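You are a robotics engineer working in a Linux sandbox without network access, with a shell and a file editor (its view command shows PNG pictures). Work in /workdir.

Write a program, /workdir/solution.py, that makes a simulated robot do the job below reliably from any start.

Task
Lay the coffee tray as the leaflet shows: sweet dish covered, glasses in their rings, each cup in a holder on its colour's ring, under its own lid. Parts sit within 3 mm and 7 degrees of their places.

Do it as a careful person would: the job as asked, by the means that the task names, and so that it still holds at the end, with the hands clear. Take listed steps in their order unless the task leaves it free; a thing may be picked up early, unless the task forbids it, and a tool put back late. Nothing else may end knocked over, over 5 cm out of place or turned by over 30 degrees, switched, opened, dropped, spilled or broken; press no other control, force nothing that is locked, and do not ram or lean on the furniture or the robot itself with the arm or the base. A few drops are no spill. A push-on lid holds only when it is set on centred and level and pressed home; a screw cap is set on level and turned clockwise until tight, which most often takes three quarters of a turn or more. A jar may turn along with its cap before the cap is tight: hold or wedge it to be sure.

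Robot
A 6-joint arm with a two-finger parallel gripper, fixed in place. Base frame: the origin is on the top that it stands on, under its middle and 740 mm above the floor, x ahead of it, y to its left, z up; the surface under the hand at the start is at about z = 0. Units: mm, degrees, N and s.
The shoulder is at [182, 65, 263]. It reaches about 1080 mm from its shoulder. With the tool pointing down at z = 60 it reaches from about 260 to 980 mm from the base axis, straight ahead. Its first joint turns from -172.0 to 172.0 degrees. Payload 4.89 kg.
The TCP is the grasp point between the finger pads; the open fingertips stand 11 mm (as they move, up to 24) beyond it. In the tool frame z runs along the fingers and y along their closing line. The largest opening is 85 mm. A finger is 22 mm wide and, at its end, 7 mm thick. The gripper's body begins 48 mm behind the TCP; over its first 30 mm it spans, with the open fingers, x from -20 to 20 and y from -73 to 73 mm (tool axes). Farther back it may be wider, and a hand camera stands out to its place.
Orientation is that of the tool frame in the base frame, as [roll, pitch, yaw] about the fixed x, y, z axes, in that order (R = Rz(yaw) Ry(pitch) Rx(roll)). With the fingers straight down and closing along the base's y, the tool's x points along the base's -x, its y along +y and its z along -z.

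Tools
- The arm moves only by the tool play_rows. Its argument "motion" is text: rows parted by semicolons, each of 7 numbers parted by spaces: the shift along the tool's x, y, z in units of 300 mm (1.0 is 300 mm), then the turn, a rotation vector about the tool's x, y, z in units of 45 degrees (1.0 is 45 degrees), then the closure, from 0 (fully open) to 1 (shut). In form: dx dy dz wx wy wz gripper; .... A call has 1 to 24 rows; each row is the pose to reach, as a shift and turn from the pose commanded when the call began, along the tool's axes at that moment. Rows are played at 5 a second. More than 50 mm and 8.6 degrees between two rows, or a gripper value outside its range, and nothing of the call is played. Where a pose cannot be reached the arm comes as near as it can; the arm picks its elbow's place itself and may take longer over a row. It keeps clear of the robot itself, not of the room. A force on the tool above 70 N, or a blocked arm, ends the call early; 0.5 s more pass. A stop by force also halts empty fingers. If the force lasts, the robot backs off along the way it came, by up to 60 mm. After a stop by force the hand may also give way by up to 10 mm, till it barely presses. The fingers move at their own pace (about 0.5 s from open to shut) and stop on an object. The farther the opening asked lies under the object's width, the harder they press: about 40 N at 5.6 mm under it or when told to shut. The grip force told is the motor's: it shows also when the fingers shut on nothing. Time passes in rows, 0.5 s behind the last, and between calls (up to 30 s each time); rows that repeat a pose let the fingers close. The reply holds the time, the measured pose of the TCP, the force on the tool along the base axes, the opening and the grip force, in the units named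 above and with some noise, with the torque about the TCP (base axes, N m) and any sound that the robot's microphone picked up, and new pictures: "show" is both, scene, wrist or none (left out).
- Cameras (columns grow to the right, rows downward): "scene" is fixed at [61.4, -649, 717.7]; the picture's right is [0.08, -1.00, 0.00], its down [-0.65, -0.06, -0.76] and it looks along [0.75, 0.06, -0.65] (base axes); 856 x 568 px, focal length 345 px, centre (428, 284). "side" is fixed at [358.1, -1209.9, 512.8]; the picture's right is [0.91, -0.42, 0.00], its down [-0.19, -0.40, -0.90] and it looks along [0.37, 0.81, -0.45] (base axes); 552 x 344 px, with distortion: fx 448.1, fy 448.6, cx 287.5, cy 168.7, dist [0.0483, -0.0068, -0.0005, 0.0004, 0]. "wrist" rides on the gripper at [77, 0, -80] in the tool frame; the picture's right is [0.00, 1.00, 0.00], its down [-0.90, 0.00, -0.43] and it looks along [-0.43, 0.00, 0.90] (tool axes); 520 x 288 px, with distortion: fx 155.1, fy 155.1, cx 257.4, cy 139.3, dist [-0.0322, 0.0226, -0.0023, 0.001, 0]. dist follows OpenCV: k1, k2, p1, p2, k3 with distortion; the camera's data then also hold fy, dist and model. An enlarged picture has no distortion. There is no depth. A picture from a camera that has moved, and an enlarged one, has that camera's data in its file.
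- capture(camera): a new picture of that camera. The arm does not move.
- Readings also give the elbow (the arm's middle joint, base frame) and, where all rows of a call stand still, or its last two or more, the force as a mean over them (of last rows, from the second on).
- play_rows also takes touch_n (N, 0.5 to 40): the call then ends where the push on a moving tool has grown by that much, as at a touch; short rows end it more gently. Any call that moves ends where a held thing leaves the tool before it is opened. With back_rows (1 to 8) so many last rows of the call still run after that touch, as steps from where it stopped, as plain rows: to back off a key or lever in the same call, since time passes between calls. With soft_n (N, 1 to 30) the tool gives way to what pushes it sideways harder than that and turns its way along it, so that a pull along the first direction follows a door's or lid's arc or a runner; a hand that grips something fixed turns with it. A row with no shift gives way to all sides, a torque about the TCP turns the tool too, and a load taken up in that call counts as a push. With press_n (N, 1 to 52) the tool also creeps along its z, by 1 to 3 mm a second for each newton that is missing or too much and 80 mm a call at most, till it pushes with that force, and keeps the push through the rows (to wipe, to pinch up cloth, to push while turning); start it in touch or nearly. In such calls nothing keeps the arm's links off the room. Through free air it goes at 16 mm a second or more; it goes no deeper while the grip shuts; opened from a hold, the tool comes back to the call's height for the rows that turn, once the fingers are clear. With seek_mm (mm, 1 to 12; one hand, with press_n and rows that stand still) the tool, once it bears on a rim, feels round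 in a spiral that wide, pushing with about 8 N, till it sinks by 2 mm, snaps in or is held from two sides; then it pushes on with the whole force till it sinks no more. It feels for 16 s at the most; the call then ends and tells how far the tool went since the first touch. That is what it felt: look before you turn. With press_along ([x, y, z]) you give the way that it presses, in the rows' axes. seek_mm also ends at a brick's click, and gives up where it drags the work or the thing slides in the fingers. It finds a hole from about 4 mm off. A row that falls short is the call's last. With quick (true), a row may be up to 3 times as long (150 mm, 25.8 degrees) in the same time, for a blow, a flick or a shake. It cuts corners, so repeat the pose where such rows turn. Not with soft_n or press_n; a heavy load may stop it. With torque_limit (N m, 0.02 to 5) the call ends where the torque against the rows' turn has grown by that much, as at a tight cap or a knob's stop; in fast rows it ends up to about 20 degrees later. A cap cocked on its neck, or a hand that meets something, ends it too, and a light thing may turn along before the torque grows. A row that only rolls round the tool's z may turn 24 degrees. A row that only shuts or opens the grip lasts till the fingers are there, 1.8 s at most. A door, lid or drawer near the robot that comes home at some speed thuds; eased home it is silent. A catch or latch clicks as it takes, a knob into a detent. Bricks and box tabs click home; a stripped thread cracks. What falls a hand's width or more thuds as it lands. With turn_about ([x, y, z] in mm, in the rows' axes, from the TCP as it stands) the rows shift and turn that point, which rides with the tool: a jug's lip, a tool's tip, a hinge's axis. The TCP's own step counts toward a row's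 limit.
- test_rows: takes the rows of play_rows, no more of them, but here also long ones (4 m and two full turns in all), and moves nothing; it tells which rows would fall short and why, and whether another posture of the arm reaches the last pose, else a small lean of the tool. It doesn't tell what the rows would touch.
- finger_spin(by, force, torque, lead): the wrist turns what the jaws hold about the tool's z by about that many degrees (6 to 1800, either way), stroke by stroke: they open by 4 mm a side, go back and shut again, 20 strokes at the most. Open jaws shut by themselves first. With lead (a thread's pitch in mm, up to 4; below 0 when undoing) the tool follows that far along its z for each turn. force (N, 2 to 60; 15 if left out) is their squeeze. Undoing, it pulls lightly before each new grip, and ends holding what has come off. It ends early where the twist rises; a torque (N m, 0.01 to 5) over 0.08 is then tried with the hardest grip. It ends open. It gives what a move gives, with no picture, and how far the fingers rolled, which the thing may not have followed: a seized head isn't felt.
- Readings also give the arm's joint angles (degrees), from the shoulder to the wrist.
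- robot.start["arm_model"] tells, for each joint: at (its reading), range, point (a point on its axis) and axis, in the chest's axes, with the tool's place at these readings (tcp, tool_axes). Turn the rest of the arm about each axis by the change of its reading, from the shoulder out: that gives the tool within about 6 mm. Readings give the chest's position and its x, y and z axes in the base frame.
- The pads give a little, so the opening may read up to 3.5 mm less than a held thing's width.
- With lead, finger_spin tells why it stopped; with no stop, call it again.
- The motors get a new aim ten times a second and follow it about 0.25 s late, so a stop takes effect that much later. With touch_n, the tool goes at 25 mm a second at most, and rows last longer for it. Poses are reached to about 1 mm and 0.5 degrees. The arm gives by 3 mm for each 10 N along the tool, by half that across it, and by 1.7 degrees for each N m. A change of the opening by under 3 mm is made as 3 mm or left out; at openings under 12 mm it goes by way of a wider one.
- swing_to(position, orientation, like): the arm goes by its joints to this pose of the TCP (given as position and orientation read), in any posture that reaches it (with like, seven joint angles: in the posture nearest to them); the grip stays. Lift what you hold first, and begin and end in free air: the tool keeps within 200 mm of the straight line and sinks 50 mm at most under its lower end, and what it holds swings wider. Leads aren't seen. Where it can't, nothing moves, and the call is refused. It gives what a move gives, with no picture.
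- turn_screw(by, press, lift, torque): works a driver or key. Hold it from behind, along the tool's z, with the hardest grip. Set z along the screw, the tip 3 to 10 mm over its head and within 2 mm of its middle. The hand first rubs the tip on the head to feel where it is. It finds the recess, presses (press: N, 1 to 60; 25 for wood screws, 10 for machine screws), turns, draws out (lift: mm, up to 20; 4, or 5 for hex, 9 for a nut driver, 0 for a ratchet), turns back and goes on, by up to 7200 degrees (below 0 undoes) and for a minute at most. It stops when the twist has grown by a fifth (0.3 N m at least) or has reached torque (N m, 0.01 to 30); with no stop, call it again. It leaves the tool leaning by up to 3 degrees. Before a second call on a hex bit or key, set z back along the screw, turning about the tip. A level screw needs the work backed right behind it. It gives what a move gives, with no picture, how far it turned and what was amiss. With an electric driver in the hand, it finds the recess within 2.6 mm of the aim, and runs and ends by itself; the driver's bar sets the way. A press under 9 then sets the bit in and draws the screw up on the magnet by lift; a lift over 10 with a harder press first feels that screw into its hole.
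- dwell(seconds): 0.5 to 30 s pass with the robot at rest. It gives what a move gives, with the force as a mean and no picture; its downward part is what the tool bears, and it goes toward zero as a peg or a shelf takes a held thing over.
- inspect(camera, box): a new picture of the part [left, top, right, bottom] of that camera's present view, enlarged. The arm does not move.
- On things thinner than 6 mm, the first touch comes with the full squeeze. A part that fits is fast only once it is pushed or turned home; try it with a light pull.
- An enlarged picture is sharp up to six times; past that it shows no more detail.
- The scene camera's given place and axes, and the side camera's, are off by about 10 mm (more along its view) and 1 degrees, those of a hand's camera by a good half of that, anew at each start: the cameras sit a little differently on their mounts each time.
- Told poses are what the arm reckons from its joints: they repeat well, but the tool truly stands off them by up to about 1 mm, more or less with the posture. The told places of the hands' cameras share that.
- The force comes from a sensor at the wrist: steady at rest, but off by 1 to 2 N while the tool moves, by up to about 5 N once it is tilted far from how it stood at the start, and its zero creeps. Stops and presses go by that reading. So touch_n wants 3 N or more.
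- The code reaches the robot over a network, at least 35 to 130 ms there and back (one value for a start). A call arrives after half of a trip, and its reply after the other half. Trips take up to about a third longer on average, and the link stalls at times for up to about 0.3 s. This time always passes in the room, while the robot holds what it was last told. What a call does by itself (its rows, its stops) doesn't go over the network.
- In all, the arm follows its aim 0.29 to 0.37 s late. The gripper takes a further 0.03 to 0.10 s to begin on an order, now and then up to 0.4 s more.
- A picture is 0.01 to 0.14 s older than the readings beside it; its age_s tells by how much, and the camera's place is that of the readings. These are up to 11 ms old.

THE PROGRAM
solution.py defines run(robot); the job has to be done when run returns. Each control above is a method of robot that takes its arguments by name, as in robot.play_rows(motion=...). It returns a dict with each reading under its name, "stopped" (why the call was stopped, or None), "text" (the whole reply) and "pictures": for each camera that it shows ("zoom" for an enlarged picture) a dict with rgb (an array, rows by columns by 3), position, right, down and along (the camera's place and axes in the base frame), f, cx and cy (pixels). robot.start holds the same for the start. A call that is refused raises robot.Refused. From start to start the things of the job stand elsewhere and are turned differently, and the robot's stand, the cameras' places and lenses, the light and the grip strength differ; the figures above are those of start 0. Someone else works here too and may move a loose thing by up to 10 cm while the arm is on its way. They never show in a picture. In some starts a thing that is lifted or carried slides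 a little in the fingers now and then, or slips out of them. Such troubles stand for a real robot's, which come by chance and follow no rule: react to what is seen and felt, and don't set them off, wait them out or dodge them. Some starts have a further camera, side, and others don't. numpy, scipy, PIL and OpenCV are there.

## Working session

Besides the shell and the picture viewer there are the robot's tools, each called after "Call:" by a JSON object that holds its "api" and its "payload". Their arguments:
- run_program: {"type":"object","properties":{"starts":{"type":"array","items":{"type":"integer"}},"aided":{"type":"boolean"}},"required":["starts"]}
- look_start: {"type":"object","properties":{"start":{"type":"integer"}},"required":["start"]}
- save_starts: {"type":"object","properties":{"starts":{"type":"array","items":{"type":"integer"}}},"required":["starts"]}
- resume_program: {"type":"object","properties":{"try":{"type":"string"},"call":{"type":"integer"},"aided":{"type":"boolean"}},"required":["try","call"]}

Start 0 reads:
time: 0.0
position: [366.5, -289.1, 345.6]
orientation: [179.9, 0.0, -180.0]
wrist_force: [0.0, 0.0, 0.0]
ft_torque: [0.0, 0.0, 0.0]
grip_width: 85.1
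grip_force: 0.0
joint angles: [-61.9, -11.1, 0.0, 114.7, 103.6, 89.9, -61.9]
elbow: [28.1, 75.2, 680.2]
chest position: [0.1, -0.0, 262.9]
chest axes: [[1.0, 0.0, 0.0], [0.0, 1.0, 0.0], [0.0, 0.0, 1.0]]
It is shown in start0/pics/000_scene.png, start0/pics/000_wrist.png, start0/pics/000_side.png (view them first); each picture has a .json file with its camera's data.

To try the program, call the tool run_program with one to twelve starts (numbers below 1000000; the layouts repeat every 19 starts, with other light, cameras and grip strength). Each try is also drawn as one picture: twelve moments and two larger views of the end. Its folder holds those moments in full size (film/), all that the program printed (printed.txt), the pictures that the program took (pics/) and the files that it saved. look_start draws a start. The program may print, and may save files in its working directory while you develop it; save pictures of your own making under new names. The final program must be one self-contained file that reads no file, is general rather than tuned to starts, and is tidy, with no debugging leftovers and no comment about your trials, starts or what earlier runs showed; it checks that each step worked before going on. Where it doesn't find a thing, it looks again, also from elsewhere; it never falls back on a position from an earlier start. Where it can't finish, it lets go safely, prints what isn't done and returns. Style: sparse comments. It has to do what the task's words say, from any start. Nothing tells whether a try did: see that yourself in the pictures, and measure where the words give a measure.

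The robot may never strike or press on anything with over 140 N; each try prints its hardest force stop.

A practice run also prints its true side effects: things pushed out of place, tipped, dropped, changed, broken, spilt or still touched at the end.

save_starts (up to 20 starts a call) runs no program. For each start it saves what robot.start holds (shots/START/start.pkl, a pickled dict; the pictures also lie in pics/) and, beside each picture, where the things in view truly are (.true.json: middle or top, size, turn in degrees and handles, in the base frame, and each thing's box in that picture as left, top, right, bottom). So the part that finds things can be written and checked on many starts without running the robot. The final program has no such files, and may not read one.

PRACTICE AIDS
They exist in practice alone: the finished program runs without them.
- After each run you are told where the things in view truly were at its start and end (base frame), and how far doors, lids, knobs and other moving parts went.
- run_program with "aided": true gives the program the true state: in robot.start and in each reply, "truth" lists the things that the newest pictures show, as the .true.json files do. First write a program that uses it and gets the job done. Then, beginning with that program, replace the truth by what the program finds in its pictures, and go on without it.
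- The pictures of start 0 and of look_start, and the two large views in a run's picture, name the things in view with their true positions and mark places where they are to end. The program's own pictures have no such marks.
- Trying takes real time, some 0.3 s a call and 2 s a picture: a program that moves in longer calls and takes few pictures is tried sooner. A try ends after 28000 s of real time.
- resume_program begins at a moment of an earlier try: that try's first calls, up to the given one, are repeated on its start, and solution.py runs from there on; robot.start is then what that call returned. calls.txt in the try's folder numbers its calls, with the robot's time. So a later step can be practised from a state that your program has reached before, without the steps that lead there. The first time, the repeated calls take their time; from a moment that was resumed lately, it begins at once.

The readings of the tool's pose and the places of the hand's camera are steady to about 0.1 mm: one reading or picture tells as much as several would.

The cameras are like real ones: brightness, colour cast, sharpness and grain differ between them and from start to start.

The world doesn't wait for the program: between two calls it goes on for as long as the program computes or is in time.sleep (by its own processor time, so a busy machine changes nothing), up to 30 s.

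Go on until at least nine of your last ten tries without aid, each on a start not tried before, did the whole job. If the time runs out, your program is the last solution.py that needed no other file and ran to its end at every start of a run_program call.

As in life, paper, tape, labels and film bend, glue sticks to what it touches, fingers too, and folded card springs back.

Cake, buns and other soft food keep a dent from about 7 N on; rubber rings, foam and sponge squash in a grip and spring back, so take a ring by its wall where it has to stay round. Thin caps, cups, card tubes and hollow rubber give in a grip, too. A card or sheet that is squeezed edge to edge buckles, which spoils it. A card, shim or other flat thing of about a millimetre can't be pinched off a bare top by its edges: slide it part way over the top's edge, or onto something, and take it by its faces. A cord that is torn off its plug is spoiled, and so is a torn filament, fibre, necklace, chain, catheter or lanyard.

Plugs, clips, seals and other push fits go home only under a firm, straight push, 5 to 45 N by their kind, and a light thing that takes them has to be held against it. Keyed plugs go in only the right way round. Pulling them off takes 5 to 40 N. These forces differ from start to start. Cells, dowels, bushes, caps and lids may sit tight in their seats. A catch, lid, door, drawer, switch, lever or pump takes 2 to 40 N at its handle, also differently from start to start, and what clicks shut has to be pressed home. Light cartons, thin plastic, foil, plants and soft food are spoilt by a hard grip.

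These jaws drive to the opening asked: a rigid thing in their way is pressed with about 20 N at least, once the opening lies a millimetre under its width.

```bash
cd /workdir; ls -laR . | head -50; cat start0/pics/*.json; nproc; free -g; python3 -V; pip list 2>/dev/null
```

```text
.:
total 16
drwxr-xr-x  4 agent agent 4096 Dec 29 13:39 .
drwxr-xr-x 22 root  root  4096 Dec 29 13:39 ..
drwxr-xr-x  2 agent agent 4096 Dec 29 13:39 pics
drwxr-xr-x  3 agent agent 4096 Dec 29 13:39 start0

./pics:
total 8
drwxr-xr-x 2 agent agent 4096 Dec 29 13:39 .
drwxr-xr-x 4 agent agent 4096 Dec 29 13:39 ..

./start0:
total 12
drwxr-xr-x 3 agent agent 4096 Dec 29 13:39 .
drwxr-xr-x 4 agent agent 4096 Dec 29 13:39 ..
drwxr-xr-x 2 agent agent 4096 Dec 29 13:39 pics

./start0/pics:
total 1312
drwxr-xr-x 2 agent agent   4096 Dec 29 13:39 .
drwxr-xr-x 3 agent agent   4096 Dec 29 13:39 ..
-rw-r--r-- 1 agent agent    194 Jan  1  1970 000_scene.json
-rw-r--r-- 1 agent agent 762967 Jan  1  1970 000_scene.png
-rw-r--r-- 1 agent agent    274 Jan  1  1970 000_side.json
-rw-r--r-- 1 agent agent 323117 Jan  1  1970 000_side.png
-rw-r--r-- 1 agent agent    270 Jan  1  1970 000_wrist.json
-rw-r--r-- 1 agent agent 231811 Jan  1  1970 000_wrist.png
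{"position": [61.4, -649.0, 717.7], "right": [0.0848, -0.9964, 0.0], "down": [-0.6511, -0.0554, -0.7569], "along": [0.7542, 0.0642, -0.6535], "f": 344.6, "cx": 428.0, "cy": 284.0, "age_s": 0.07}{"position": [358.1, -1209.9, 512.8], "right": [0.9091, -0.4166, 0.0], "down": [-0.1854, -0.4045, -0.8955], "along": [0.373, 0.8141, -0.445], "f": 448.1, "cx": 287.5, "cy": 168.7, "fy": 448.6, "dist": [0.0483, -0.0068, -0.0005, 0.0004, 0], "model": "radial", "age_s": 0.099}{"position": [290.3, -289.0, 425.6], "right": [-0.0002, 1.0, 0.0011], "down": [0.9027, -0.0003, 0.4304], "along": [0.4304, 0.0011, -0.9027], "f": 155.1, "cx": 257.4, "cy": 139.3, "fy": 155.1, "dist": [-0.0322, 0.0226, -0.0023, 0.001, 0], "model": "radial", "age_s": 0.1}2
               total        used        free      shared  buff/cache   available
Mem:               3           0           3           0           0           3
Swap:              0           0           0
Python 3.13.15
```

View /workdir/start0/pics/000_scene.png

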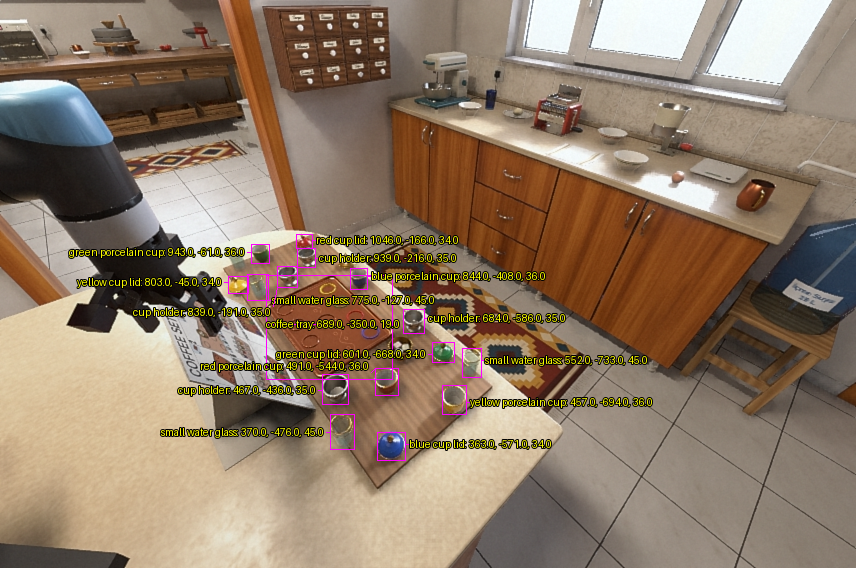

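View /workdir/start0/pics/000_wrist.png

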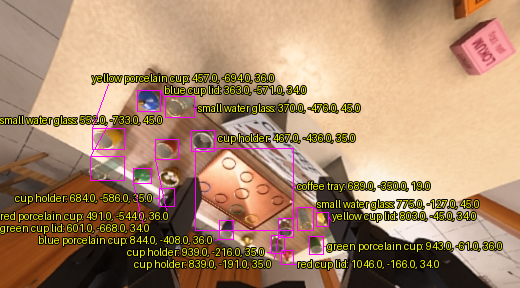

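View /workdir/start0/pics/000_side.png

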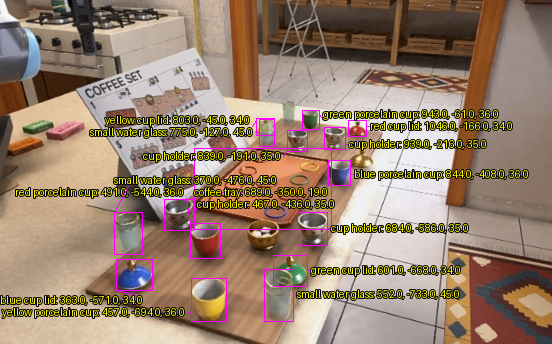

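Call:
{"api": "save_starts", "payload": {"starts": [0,1,2,3,4,5,6,7,8,9,10,11,12,13,14,15,16,17,18]}}

```text
shots/0: start.pkl, pics/000_scene.true.json, pics/000_wrist.true.json, pics/000_side.true.json
shots/1: start.pkl, pics/000_scene.true.json, pics/000_wrist.true.json, pics/000_side.true.json
shots/2: start.pkl, pics/000_scene.true.json, pics/000_wrist.true.json, pics/000_side.true.json
shots/3: start.pkl, pics/000_scene.true.json, pics/000_wrist.true.json, pics/000_side.true.json
shots/4: start.pkl, pics/000_scene.true.json, pics/000_wrist.true.json, pics/000_side.true.json
shots/5: start.pkl, pics/000_scene.true.json, pics/000_wrist.true.json, pics/000_side.true.json
shots/6: start.pkl, pics/000_scene.true.json, pics/000_wrist.true.json, pics/000_side.true.json
shots/7: start.pkl, pics/000_scene.true.json, pics/000_wrist.true.json, pics/000_side.true.json
shots/8: start.pkl, pics/000_scene.true.json, pics/000_wrist.true.json, pics/000_side.true.json
shots/9: start.pkl, pics/000_scene.true.json, pics/000_wrist.true.json, pics/000_side.true.json
shots/10: start.pkl, pics/000_scene.true.json, pics/000_wrist.true.json, pics/000_side.true.json
shots/11: start.pkl, pics/000_scene.true.json, pics/000_wrist.true.json, pics/000_side.true.json
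shots/12: start.pkl, pics/000_scene.true.json, pics/000_wrist.true.json, pics/000_side.true.json
shots/13: start.pkl, pics/000_scene.true.json, pics/000_wrist.true.json, pics/000_side.true.json
shots/14: start.pkl, pics/000_scene.true.json, pics/000_wrist.true.json, pics/000_side.true.json
shots/15: start.pkl, pics/000_scene.true.json, pics/000_wrist.true.json, pics/000_side.true.json
shots/16: start.pkl, pics/000_scene.true.json, pics/000_wrist.true.json, pics/000_side.true.json
shots/17: start.pkl, pics/000_scene.true.json, pics/000_wrist.true.json, pics/000_side.true.json
shots/18: start.pkl, pics/000_scene.true.json, pics/000_wrist.true.json, pics/000_side.true.json
```

```bash
cd /workdir; ls shots/0 shots/0/pics; cat shots/0/pics/000_scene.true.json; echo; cat shots/0/pics/000_wrist.true.json; echo; python3 -c "
import pickle
d=pickle.load(open('shots/0/start.pkl','rb'))
for k,v in d.items():
    if k=='pictures':
        for c,p in v.items(): print(c,{a:(b.shape if a=='rgb' else b) for a,b in p.items()})
    else: print(k,v)
"; python3 -c "
import numpy, scipy, cv2, PIL; print(numpy.__version__, scipy.__version__, cv2.__version__, PIL.__version__)"; python3 -c "import torch"; python3 -c "import sklearn"; python3 -c "import matplotlib"; which gcc g++ cc
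```

```text
shots/0:
pics
start.pkl

shots/0/pics:
000_scene.json
000_scene.png
000_scene.true.json
000_side.json
000_side.png
000_side.true.json
000_wrist.json
000_wrist.png
000_wrist.true.json
{"time_s": 0.0, "things": [{"name": "coffee tray", "centre": [689.0, -350.0, 19.0], "size": [320.0, 220.0, 13.0], "yaw": 45.0, "tilt": 0, "foot_top_z": [12.0, 25.0], "box": [266, 275, 392, 379]}, {"name": "cup holder", "centre": [467.0, -436.0, 35.0], "size": [55.0, 55.0, 45.0], "yaw": 45.0, "tilt": 0, "foot_top_z": [12.0, 57.0], "box": [322, 374, 348, 404]}, {"name": "blue porcelain cup", "centre": [844.0, -408.0, 36.0], "size": [51.0, 51.0, 48.0], "yaw": 137.0, "tilt": 0, "foot_top_z": [12.0, 60.0], "box": [350, 268, 367, 289]}, {"name": "blue cup lid", "centre": [363.0, -571.0, 34.0], "size": [54.0, 54.0, 43.0], "yaw": -123.0, "tilt": 0, "foot_top_z": [12.0, 55.0], "box": [377, 432, 405, 460]}, {"name": "small water glass", "centre": [552.0, -733.0, 45.0], "size": [41.0, 39.0, 66.0], "yaw": 156.0, "tilt": 0, "foot_top_z": [12.0, 78.0], "box": [462, 348, 481, 377]}, {"name": "cup holder", "centre": [939.0, -216.0, 35.0], "size": [55.0, 55.0, 45.0], "yaw": -86.0, "tilt": 0, "foot_top_z": [12.0, 57.0], "box": [297, 248, 315, 267]}, {"name": "red porcelain cup", "centre": [491.0, -544.0, 36.0], "size": [51.0, 51.0, 48.0], "yaw": -166.0, "tilt": 0, "foot_top_z": [12.0, 60.0], "box": [375, 368, 398, 395]}, {"name": "red cup lid", "centre": [1046.0, -166.0, 34.0], "size": [54.0, 54.0, 43.0], "yaw": -26.0, "tilt": 0, "foot_top_z": [12.0, 55.0], "box": [296, 234, 312, 248]}, {"name": "small water glass", "centre": [370.0, -476.0, 45.0], "size": [41.0, 39.0, 66.0], "yaw": -161.0, "tilt": 0, "foot_top_z": [12.0, 78.0], "box": [330, 414, 354, 449]}, {"name": "cup holder", "centre": [684.0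, -586.0, 35.0], "size": [55.0, 55.0, 45.0], "yaw": -103.0, "tilt": 0, "foot_top_z": [12.0, 57.0], "box": [403, 309, 424, 333]}, {"name": "green porcelain cup", "centre": [943.0, -61.0, 36.0], "size": [51.0, 51.0, 48.0], "yaw": 81.0, "tilt": 0, "foot_top_z": [12.0, 60.0], "box": [251, 244, 269, 263]}, {"name": "green cup lid", "centre": [601.0, -668.0, 34.0], "size": [54.0, 54.0, 43.0], "yaw": -139.0, "tilt": 0, "foot_top_z": [12.0, 55.0], "box": [432, 342, 454, 362]}, {"name": "small water glass", "centre": [775.0, -127.0, 45.0], "size": [41.0, 39.0, 66.0], "yaw": 45.0, "tilt": 0, "foot_top_z": [12.0, 78.0], "box": [247, 274, 268, 300]}, {"name": "cup holder", "centre": [839.0, -191.0, 35.0], "size": [55.0, 55.0, 45.0], "yaw": 45.0, "tilt": 0, "foot_top_z": [12.0, 57.0], "box": [277, 266, 297, 287]}, {"name": "yellow porcelain cup", "centre": [457.0, -694.0, 36.0], "size": [51.0, 51.0, 48.0], "yaw": 4.0, "tilt": 0, "foot_top_z": [12.0, 60.0], "box": [442, 385, 466, 414]}, {"name": "yellow cup lid", "centre": [803.0, -45.0, 34.0], "size": [54.0, 54.0, 43.0], "yaw": -78.0, "tilt": 0, "foot_top_z": [12.0, 55.0], "box": [228, 276, 248, 293]}]}
{"time_s": 0.0, "things": [{"name": "coffee tray", "centre": [689.0, -350.0, 19.0], "size": [320.0, 220.0, 13.0], "yaw": 45.0, "tilt": 0, "foot_top_z": [12.0, 25.0], "box": [195, 148, 293, 230]}, {"name": "cup holder", "centre": [467.0, -436.0, 35.0], "size": [55.0, 55.0, 45.0], "yaw": 45.0, "tilt": 0, "foot_top_z": [12.0, 57.0], "box": [191, 130, 214, 151]}, {"name": "blue porcelain cup", "centre": [844.0, -408.0, 36.0], "size": [51.0, 51.0, 48.0], "yaw": 137.0, "tilt": 0, "foot_top_z": [12.0, 60.0], "box": [219, 220, 233, 239]}, {"name": "blue cup lid", "centre": [363.0, -571.0, 34.0], "size": [54.0, 54.0, 43.0], "yaw": -123.0, "tilt":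 0, "foot_top_z": [12.0, 55.0], "box": [137, 90, 160, 111]}, {"name": "small water glass", "centre": [552.0, -733.0, 45.0], "size": [41.0, 39.0, 66.0], "yaw": 156.0, "tilt": 0, "foot_top_z": [12.0, 78.0], "box": [90, 156, 124, 180]}, {"name": "cup holder", "centre": [939.0, -216.0, 35.0], "size": [55.0, 55.0, 45.0], "yaw": -86.0, "tilt": 0, "foot_top_z": [12.0, 57.0], "box": [271, 235, 284, 253]}, {"name": "red porcelain cup", "centre": [491.0, -544.0, 36.0], "size": [51.0, 51.0, 48.0], "yaw": -166.0, "tilt": 0, "foot_top_z": [12.0, 60.0], "box": [155, 139, 178, 159]}, {"name": "red cup lid", "centre": [1046.0, -166.0, 34.0], "size": [54.0, 54.0, 43.0], "yaw": -26.0, "tilt": 0, "foot_top_z": [12.0, 55.0], "box": [281, 250, 293, 264]}, {"name": "small water glass", "centre": [370.0, -476.0, 45.0], "size": [41.0, 39.0, 66.0], "yaw": -161.0, "tilt": 0, "foot_top_z": [12.0, 78.0], "box": [165, 96, 194, 117]}, {"name": "cup holder", "centre": [684.0, -586.0, 35.0], "size": [55.0, 55.0, 45.0], "yaw": -103.0, "tilt": 0, "foot_top_z": [12.0, 57.0], "box": [159, 188, 174, 206]}, {"name": "green porcelain cup", "centre": [943.0, -61.0, 36.0], "size": [51.0, 51.0, 48.0], "yaw": 81.0, "tilt": 0, "foot_top_z": [12.0, 60.0], "box": [309, 236, 323, 254]}, {"name": "green cup lid", "centre": [601.0, -668.0, 34.0], "size": [54.0, 54.0, 43.0], "yaw": -139.0, "tilt": 0, "foot_top_z": [12.0, 55.0], "box": [133, 168, 151, 183]}, {"name": "small water glass", "centre": [775.0, -127.0, 45.0], "size": [41.0, 39.0, 66.0], "yaw": 45.0, "tilt": 0, "foot_top_z": [12.0, 78.0], "box": [297, 207, 313, 230]}, {"name": "cup holder", "centre": [839.0, -191.0, 35.0], "size": [55.0, 55.0, 45.0], "yaw": 45.0, "tilt": 0, "foot_top_z": [12.0, 57.0], "box": [278, 218, 293, 237]}, {"name": "yellow porcelain cup",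 "centre": [457.0, -694.0, 36.0], "size": [51.0, 51.0, 48.0], "yaw": 4.0, "tilt": 0, "foot_top_z": [12.0, 60.0], "box": [92, 128, 124, 149]}, {"name": "yellow cup lid", "centre": [803.0, -45.0, 34.0], "size": [54.0, 54.0, 43.0], "yaw": -78.0, "tilt": 0, "foot_top_z": [12.0, 55.0], "box": [316, 212, 328, 226]}]}
stopped None
text time: 0.0
position: [366.5, -289.1, 345.6]
orientation: [179.9, 0.0, -180.0]
wrist_force: [0.0, 0.0, 0.0]
ft_torque: [0.0, 0.0, 0.0]
grip_width: 85.1
grip_force: 0.0
joint angles: [-61.9, -11.1, 0.0, 114.7, 103.6, 89.9, -61.9]
elbow: [28.1, 75.2, 680.2]
chest position: [0.1, -0.0, 262.9]
chest axes: [[1.0, 0.0, 0.0], [0.0, 1.0, 0.0], [0.0, 0.0, 1.0]]
time 0.0
position [366.5, -289.1, 345.6]
orientation [179.9, 0.0, -180.0]
wrist_force [0.0, 0.0, 0.0]
ft_torque [0.0, 0.0, 0.0]
grip_width 85.1
grip_force 0.0
joint angles [-61.9, -11.1, 0.0, 114.7, 103.6, 89.9, -61.9]
elbow [28.1, 75.2, 680.2]
chest position [0.1, -0.0, 262.9]
chest axes [[1.0, 0.0, 0.0], [0.0, 1.0, 0.0], [0.0, 0.0, 1.0]]
scene {'position': array([  61.4, -649. ,  717.7]), 'right': array([ 0.0848, -0.9964,  0.    ]), 'down': array([-0.6511, -0.0554, -0.7569]), 'along': array([ 0.7542,  0.0642, -0.6535]), 'f': 344.6, 'cx': 428.0, 'cy': 284.0, 'age_s': 0.07, 'rgb': (568, 856, 3)}
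wrist {'position': array([ 290.3, -289. ,  425.6]), 'right': array([-2.0e-04,  1.0e+00,  1.1e-03]), 'down': array([ 9.027e-01, -3.000e-04,  4.304e-01]), 'along': array([ 0.4304,  0.0011, -0.9027]), 'f': 155.1, 'cx': 257.4, 'cy': 139.3, 'fy': 155.1, 'dist': array([-0.0322,  0.0226, -0.0023,  0.001 ,  0.    ]), 'model': 'radial', 'age_s': 0.1, 'rgb': (288, 520, 3)}
side {'position': array([  358.1, -1209.9,   512.8]), 'right': array([ 0.9091, -0.4166,  0.    ]), 'down': array([-0.1854, -0.4045, -0.8955]), 'along': array([ 0.373 ,  0.8141, -0.445 ]), 'f': 448.1, 'cx': 287.5, 'cy': 168.7, 'fy': 448.6, 'dist': array([ 0.0483, -0.0068, -0.0005,  0.0004,  0.    ]), 'model': 'radial', 'age_s': 0.099, 'rgb': (344, 552, 3)}
arm_model {'at': [-61.9, -11.06, 0.0, 114.69, 103.59, 89.94, -61.91], 'range': [[-170.0, 170.0], [-95.0, 112.0], [0.0, 0.0], [2.0, 164.0], [-66.0, 273.0], [-170.0, 170.0], [-175.0, 175.0]], 'point': [[60.0, 0.0, 0.0], [181.7, 65.0, 0.0], [181.7, 65.0, 0.0], [27.8, 75.2, 417.1], [207.2, -260.8, 324.7], [319.2, -201.0, 324.7], [366.4, -289.1, 224.7]], 'axis': [[0.0, 0.0, 1.0], [0.8821, 0.471, 0.0], [0.0, 0.0, 0.0], [0.8821, 0.471, 0.0], [-0.8821, -0.471, 0.0], [-0.471, 0.8821, 0.0007], [0.0006, 0.0011, -1.0]], 'slides': [False, False, False, False, False, False, False], 'tcp': [366.5, -289.0, 82.6], 'tool_axes': [[-1.0, -0.0002, -0.0006], [-0.0002, 1.0, 0.0011], [0.0006, 0.0011, -1.0]]}
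2.3.5 1.16.1 4.12.0 12.3.0Traceback (most recent call last):
  File "<string>", line 1, in <module>
    import torch
ModuleNotFoundError: No module named 'torch'
Traceback (most recent call last):
  File "<string>", line 1, in <module>
    import sklearn
ModuleNotFoundError: No module named 'sklearn'
Traceback (most recent call last):
  File "<string>", line 1, in <module>
    import matplotlib
ModuleNotFoundError: No module named 'matplotlib'
which: no gcc in (/usr/local/sbin:/usr/local/bin:/usr/sbin:/usr/bin:/sbin:/bin)
which: no g++ in (/usr/local/sbin:/usr/local/bin:/usr/sbin:/usr/bin:/sbin:/bin)
which: no cc in (/usr/local/sbin:/usr/local/bin:/usr/sbin:/usr/bin:/sbin:/bin)
```

```bash
cd /workdir; cat > /tmp/a.py <<'E'
import pickle,json,cv2,numpy as np
ims=[]
for s in range(19):
    d=pickle.load(open(f'shots/{s}/start.pkl','rb'))
    th={}
    for c in ['scene','wrist','side']:
        for t in json.load(open(f'shots/{s}/pics/000_{c}.true.json'))['things']:
            th[(t['name'],tuple(t['centre']))]=t
    print(s,d['position'],d['orientation'],list(d['pictures']),[ (p['rgb'].shape,p['f']) for p in d['pictures'].values()],d['pictures']['scene']['position'])
    print('   ',[(t['name'],t['centre'],t['yaw'],t['size']) for t in th.values() if 'tray' in t['name']], len(th), sorted(set(t['name'] for t in th.values() if not any(k in t['name'] for k in ['tray','holder','cup','glass']))))
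    r=[np.hypot(*t['centre'][:2]) for t in th.values()]
    print('   r',min(r),max(r), {k:sum(k in t['name'] for t in th.values()) for k in ['holder','porcelain','lid','glass']})
    ims.append(d['pictures']['scene']['rgb'][...,::-1])
for k in range(0,19,4):
    l=ims[k:k+4]
    while len(l)<4:l.append(l[0]*0)
    cv2.imwrite(f'/tmp/m{k//4}.png',np.vstack([np.hstack(l[:2]),np.hstack(l[2:])]))
E
python3 /tmp/a.py
```

```text
0 [366.5, -289.1, 345.6] [179.9, 0.0, -180.0] ['scene', 'wrist', 'side'] [((568, 856, 3), 344.6), ((288, 520, 3), 155.1), ((344, 552, 3), 448.1)] [  61.4 -649.   717.7]
    [('coffee tray', [689.0, -350.0, 19.0], 45.0, [320.0, 220.0, 13.0])] 16 []
   r 602.8897079897782 1059.0901755752434 {'holder': 4, 'porcelain': 4, 'lid': 4, 'glass': 3}
1 [610.5, -79.0, 285.2] [180.0, 0.0, 179.9] ['scene', 'wrist', 'side'] [((568, 856, 3), 327.2), ((288, 520, 3), 155.1), ((344, 552, 3), 472.4)] [  52.1 -642.4  715.3]
    [('coffee tray', [548.0, -279.0, 19.0], 45.0, [320.0, 220.0, 13.0])] 16 []
   r 408.2597212559672 855.9369135631434 {'holder': 4, 'porcelain': 4, 'lid': 4, 'glass': 3}
2 [541.3, -63.5, 267.3] [179.9, 0.0, 180.0] ['scene', 'wrist', 'side'] [((568, 856, 3), 353.3), ((288, 520, 3), 155.1), ((344, 552, 3), 472.4)] [  57.4 -642.2  557.5]
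    [('coffee tray', [689.0, -350.0, 19.0], 45.0, [320.0, 220.0, 13.0])] 16 []
   r 623.6104553324936 1062.308806327049 {'holder': 4, 'porcelain': 4, 'lid': 4, 'glass': 3}
3 [457.3, -340.3, 331.8] [180.0, 0.1, -179.9] ['scene', 'wrist', 'side'] [((568, 856, 3), 333.4), ((288, 520, 3), 155.1), ((344, 552, 3), 374.4)] [ 407.7 -645.8  555.3]
    [('coffee tray', [725.0, -315.0, 19.0], 45.0, [320.0, 220.0, 13.0])] 16 []
   r 607.7310260304307 1041.2516506589557 {'holder': 4, 'porcelain': 4, 'lid': 4, 'glass': 3}
4 [458.2, 115.0, 267.4] [-180.0, -0.2, -180.0] ['scene', 'wrist', 'side'] [((568, 856, 3), 342.6), ((288, 520, 3), 155.1), ((344, 552, 3), 402.7)] [ 405.4 -495.2  714.8]
    [('coffee tray', [654.0, -244.0, 19.0], 45.0, [320.0, 220.0, 13.0])] 16 []
   r 445.47727214752496 998.7882658501751 {'holder': 4, 'porcelain': 4, 'lid': 4, 'glass': 3}
5 [457.2, -362.3, 326.8] [180.0, 0.0, -179.9] ['scene', 'wrist', 'side'] [((568, 856, 3), 408.7), ((288, 520, 3), 155.1), ((344, 552, 3), 472.4)] [ 404.7 -499.2  713.8]
    [('coffee tray', [654.0, -315.0, 19.0], 45.0, [320.0, 220.0, 13.0])] 16 []
   r 598.8063125919766 1005.9030768418993 {'holder': 4, 'porcelain': 4, 'lid': 4, 'glass': 3}
6 [563.0, -169.9, 343.6] [180.0, 0.0, 180.0] ['scene', 'wrist', 'side'] [((568, 856, 3), 385.5), ((288, 520, 3), 155.1), ((344, 552, 3), 472.4)] [ 402.3 -642.2  714.9]
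    [('coffee tray', [689.0, -279.0, 19.0], 45.0, [320.0, 220.0, 13.0])] 16 []
   r 592.7174706384147 1056.6181902655283 {'holder': 4, 'porcelain': 4, 'lid': 4, 'glass': 3}
7 [578.7, 28.1, 307.5] [180.0, 0.0, -179.9] ['scene', 'wrist', 'side'] [((568, 856, 3), 324.7), ((288, 520, 3), 155.1), ((344, 552, 3), 466.6)] [  60.7 -502.2  717.7]
    [('coffee tray', [654.0, -315.0, 19.0], 45.0, [320.0, 220.0, 13.0])] 16 []
   r 588.0144556046221 965.919768924935 {'holder': 4, 'porcelain': 4, 'lid': 4, 'glass': 3}
8 [285.4, -579.4, 269.9] [-180.0, 0.0, 180.0] ['scene', 'wrist', 'side'] [((568, 856, 3), 286.9), ((288, 520, 3), 155.1), ((344, 552, 3), 420.0)] [ 399.3 -640.9  556.1]
    [('coffee tray', [725.0, -315.0, 19.0], 45.0, [320.0, 220.0, 13.0])] 16 []
   r 611.7654779406893 1075.6393447619885 {'holder': 4, 'porcelain': 4, 'lid': 4, 'glass': 3}
9 [511.4, 75.9, 294.5] [-180.0, 0.1, 179.9] ['scene', 'wrist', 'side'] [((568, 856, 3), 286.9), ((288, 520, 3), 155.1), ((344, 552, 3), 429.8)] [ 227.3 -492.   717. ]
    [('coffee tray', [635.0, -310.0, 19.0], 90.0, [320.0, 220.0, 13.0])] 16 []
   r 504.3213261403884 1002.7581961769248 {'holder': 4, 'porcelain': 4, 'lid': 4, 'glass': 3}
10 [525.2, 58.9, 353.6] [180.0, 0.0, -180.0] ['scene', 'wrist', 'side'] [((568, 856, 3), 286.9), ((288, 520, 3), 155.1), ((344, 552, 3), 444.5)] [  60.9 -501.9  717.9]
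    [('coffee tray', [583.0, -315.0, 19.0], 45.0, [320.0, 220.0, 13.0])] 16 []
   r 536.1427048836905 893.1562013444233 {'holder': 4, 'porcelain': 4, 'lid': 4, 'glass': 3}
11 [441.0, -418.4, 259.4] [179.9, -0.1, -179.9] ['scene', 'wrist', 'side'] [((568, 856, 3), 367.5), ((288, 520, 3), 155.1), ((344, 552, 3), 472.4)] [ 406.  -646.8  554.6]
    [('coffee tray', [654.0, -315.0, 19.0], 45.0, [320.0, 220.0, 13.0])] 16 []
   r 533.625336729807 1015.7804880976992 {'holder': 4, 'porcelain': 4, 'lid': 4, 'glass': 3}
12 [160.6, -432.3, 347.0] [179.9, 0.0, -180.0] ['scene', 'wrist', 'side'] [((568, 856, 3), 314.6), ((288, 520, 3), 155.1), ((344, 552, 3), 472.4)] [ 398.  -642.   715.4]
    [('coffee tray', [619.0, -279.0, 19.0], 45.0, [320.0, 220.0, 13.0])] 16 []
   r 507.9468476130155 993.4797431251429 {'holder': 4, 'porcelain': 4, 'lid': 4, 'glass': 3}
13 [195.2, -461.1, 298.1] [179.9, 0.0, 180.0] ['scene', 'wrist', 'side'] [((568, 856, 3), 336.6), ((288, 520, 3), 155.1), ((344, 552, 3), 429.8)] [ 403.1 -642.6  715.3]
    [('coffee tray', [654.0, -315.0, 19.0], 45.0, [320.0, 220.0, 13.0])] 16 []
   r 588.0144556046221 1063.1091195169008 {'holder': 4, 'porcelain': 4, 'lid': 4, 'glass': 3}
14 [511.2, -349.3, 335.8] [180.0, 0.1, -179.8] ['scene', 'wrist', 'side'] [((568, 856, 3), 306.8), ((288, 520, 3), 155.1), ((344, 552, 3), 413.9)] [  61.2 -503.2  558. ]
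    [('coffee tray', [654.0, -244.0, 19.0], 45.0, [320.0, 220.0, 13.0])] 16 []
   r 447.3935627610214 969.4916193552165 {'holder': 4, 'porcelain': 4, 'lid': 4, 'glass': 3}
15 [503.1, -46.7, 273.5] [180.0, -0.1, 180.0] ['scene', 'wrist', 'side'] [((568, 856, 3), 402.8), ((288, 520, 3), 155.1), ((344, 552, 3), 458.2)] [ 228.2 -496.8  715.9]
    [('coffee tray', [725.0, -244.0, 19.0], 45.0, [320.0, 220.0, 13.0])] 16 []
   r 505.641177120693 1046.5605572540942 {'holder': 4, 'porcelain': 4, 'lid': 4, 'glass': 3}
16 [164.1, -408.2, 327.1] [180.0, 0.0, -180.0] ['scene', 'wrist', 'side'] [((568, 856, 3), 286.9), ((288, 520, 3), 155.1), ((344, 552, 3), 429.6)] [ 398.7 -494.7  714. ]
    [('coffee tray', [689.0, -350.0, 19.0], 45.0, [320.0, 220.0, 13.0])] 16 []
   r 548.0164231115706 1023.0488746878127 {'holder': 4, 'porcelain': 4, 'lid': 4, 'glass': 3}
17 [482.0, -110.1, 292.0] [-180.0, 0.0, -180.0] ['scene', 'wrist', 'side'] [((568, 856, 3), 286.9), ((288, 520, 3), 155.1), ((344, 552, 3), 472.4)] [ 407.8 -498.9  554.7]
    [('coffee tray', [654.0, -244.0, 19.0], 45.0, [320.0, 220.0, 13.0])] 16 []
   r 504.2786927880257 1010.2276971059545 {'holder': 4, 'porcelain': 4, 'lid': 4, 'glass': 3}
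18 [498.1, -83.1, 344.4] [-179.9, 0.0, -179.9] ['scene', 'wrist', 'side'] [((568, 856, 3), 366.2), ((288, 520, 3), 155.1), ((344, 552, 3), 428.6)] [ 230.2 -647.2  717.2]
    [('coffee tray', [619.0, -209.0, 19.0], 45.0, [320.0, 220.0, 13.0])] 16 []
   r 465.6973265974371 1019.3787323659445 {'holder': 4, 'porcelain': 4, 'lid': 4, 'glass': 3}
```

View /tmp/m0.png

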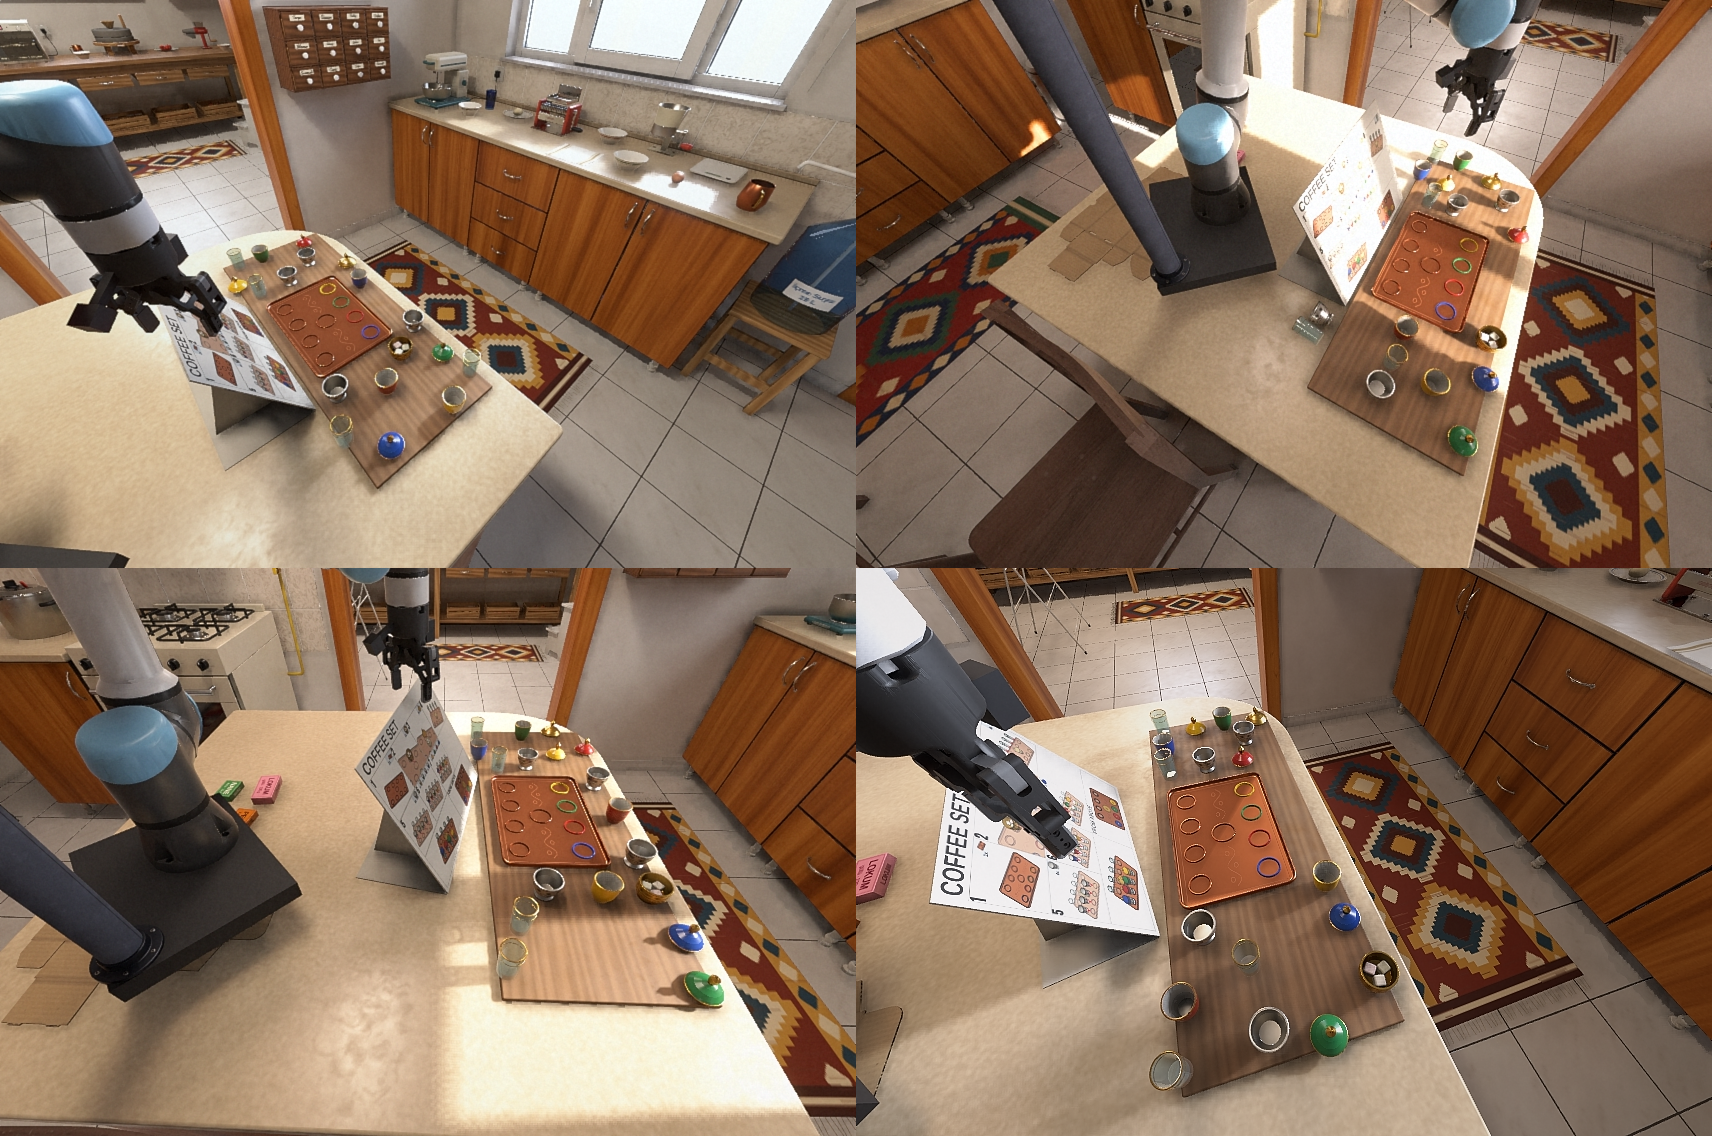

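View /tmp/m1.png

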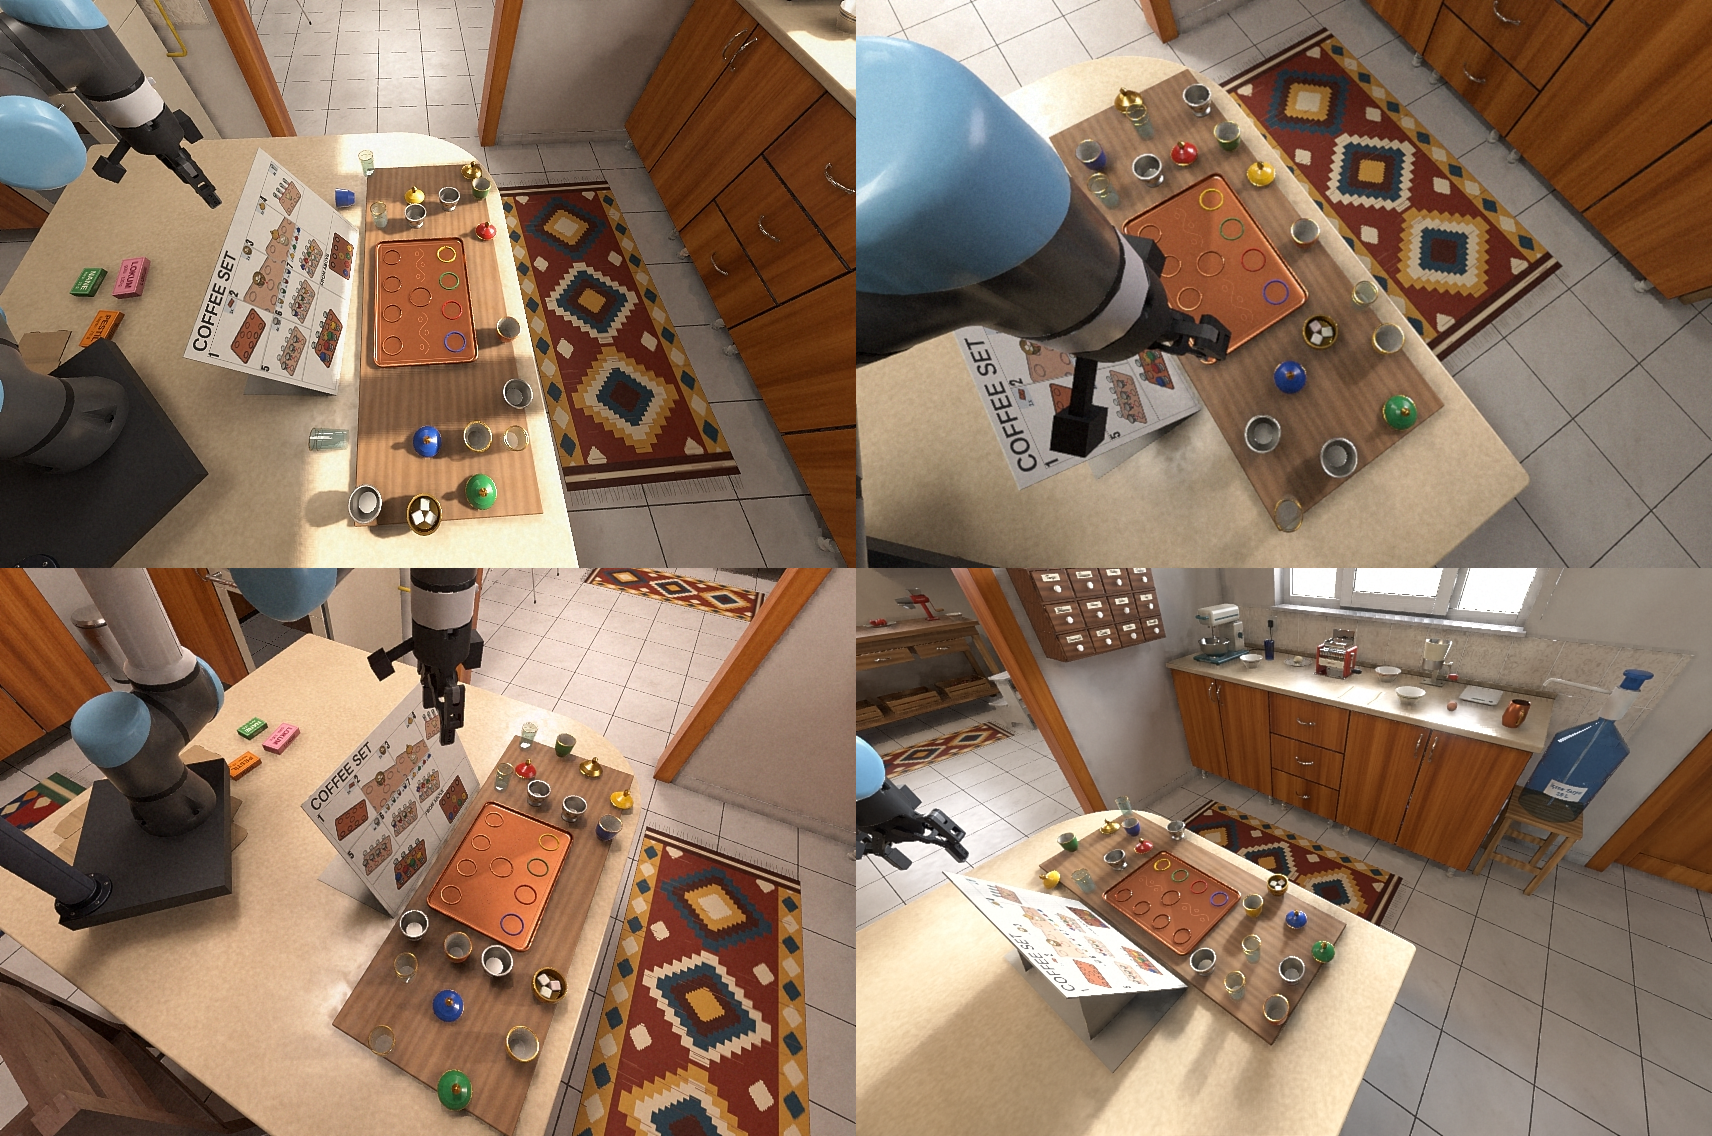

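View /tmp/m2.png

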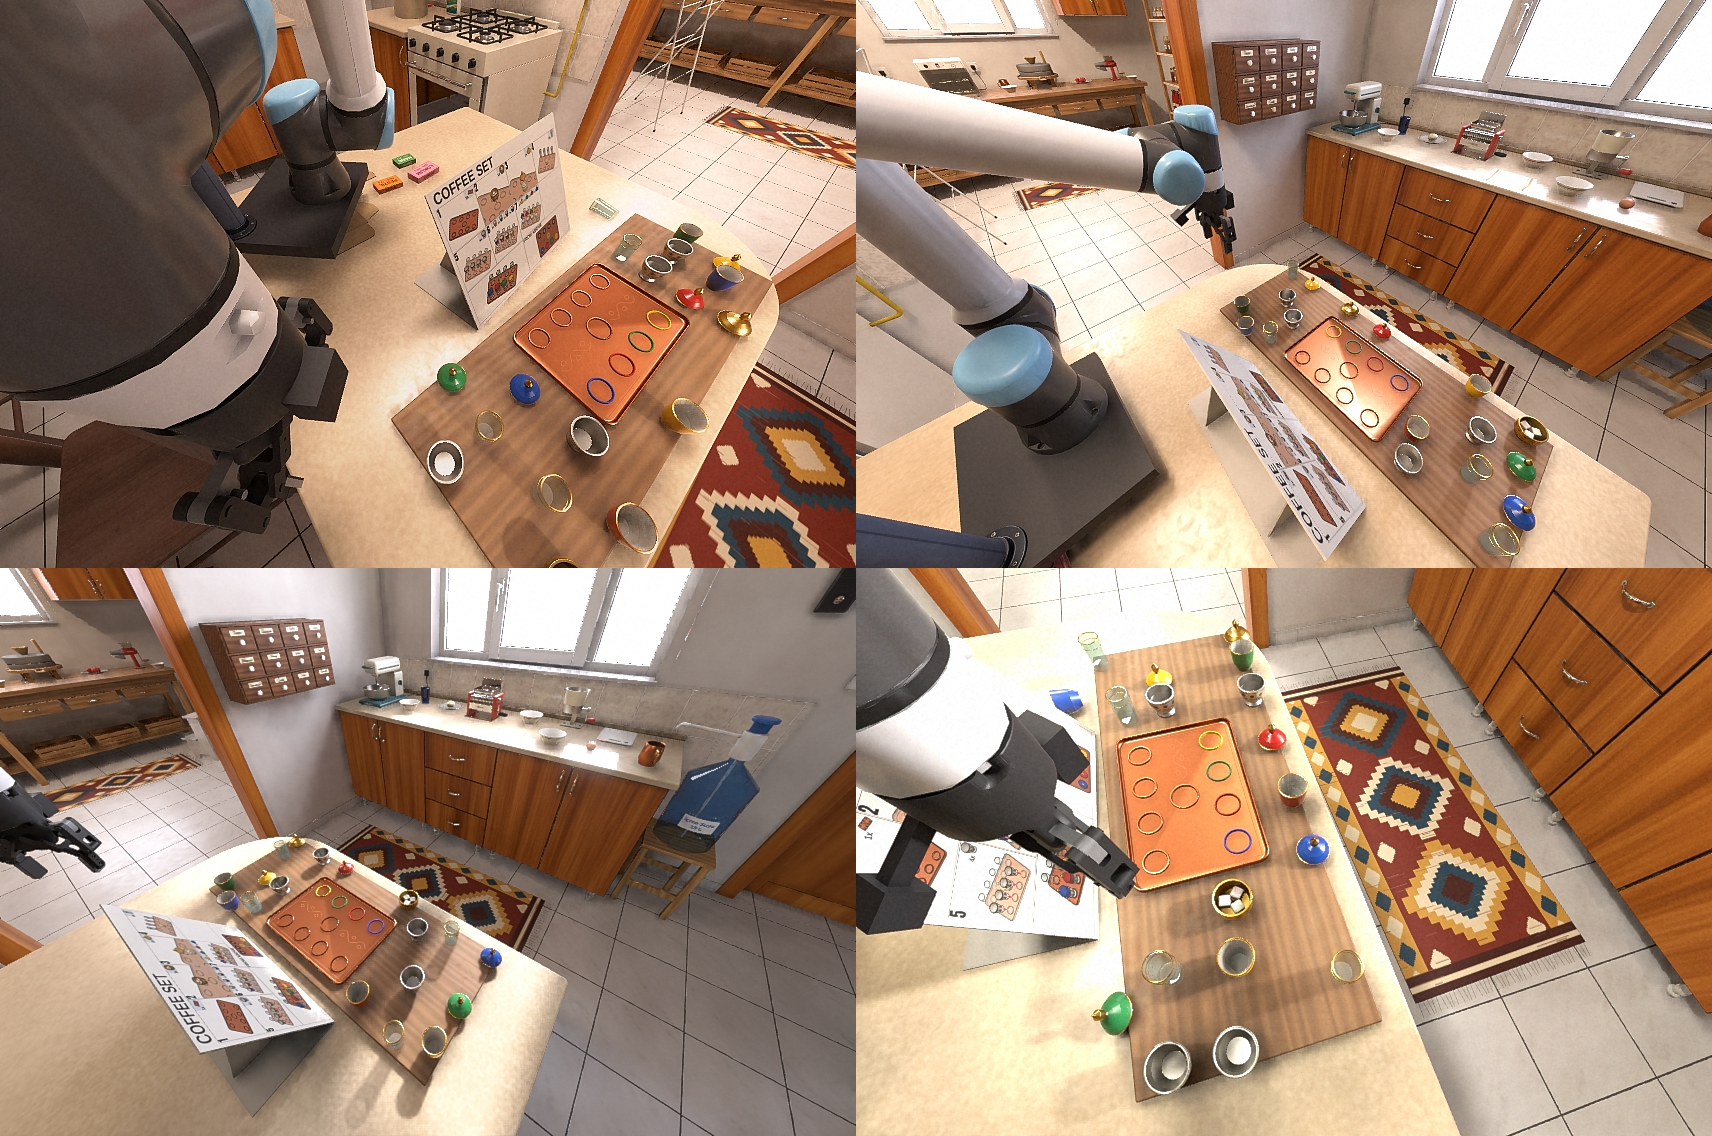

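Call:
{"api": "look_start", "payload": {"start": 3}}

```text
time: 0.0
position: [457.3, -340.3, 331.8]
orientation: [180.0, 0.1, -179.9]
wrist_force: [0.0, 0.0, 0.0]
ft_torque: [0.0, 0.0, 0.0]
grip_width: 85.1
grip_force: 0.1
joint angles: [-55.5, 4.1, 0.0, 102.7, 106.8, 89.9, -55.6]
elbow: [82.9, -21.0, 686.9]
chest position: [-0.0, -0.2, 262.9]
chest axes: [[1.0, 0.0, 0.0], [0.0, 1.0, 0.0], [0.0, 0.0, 1.0]]
pictures: runs/002_start3/pics/000_scene.png, runs/002_start3/pics/000_wrist.png, runs/002_start3/pics/000_side.png
```

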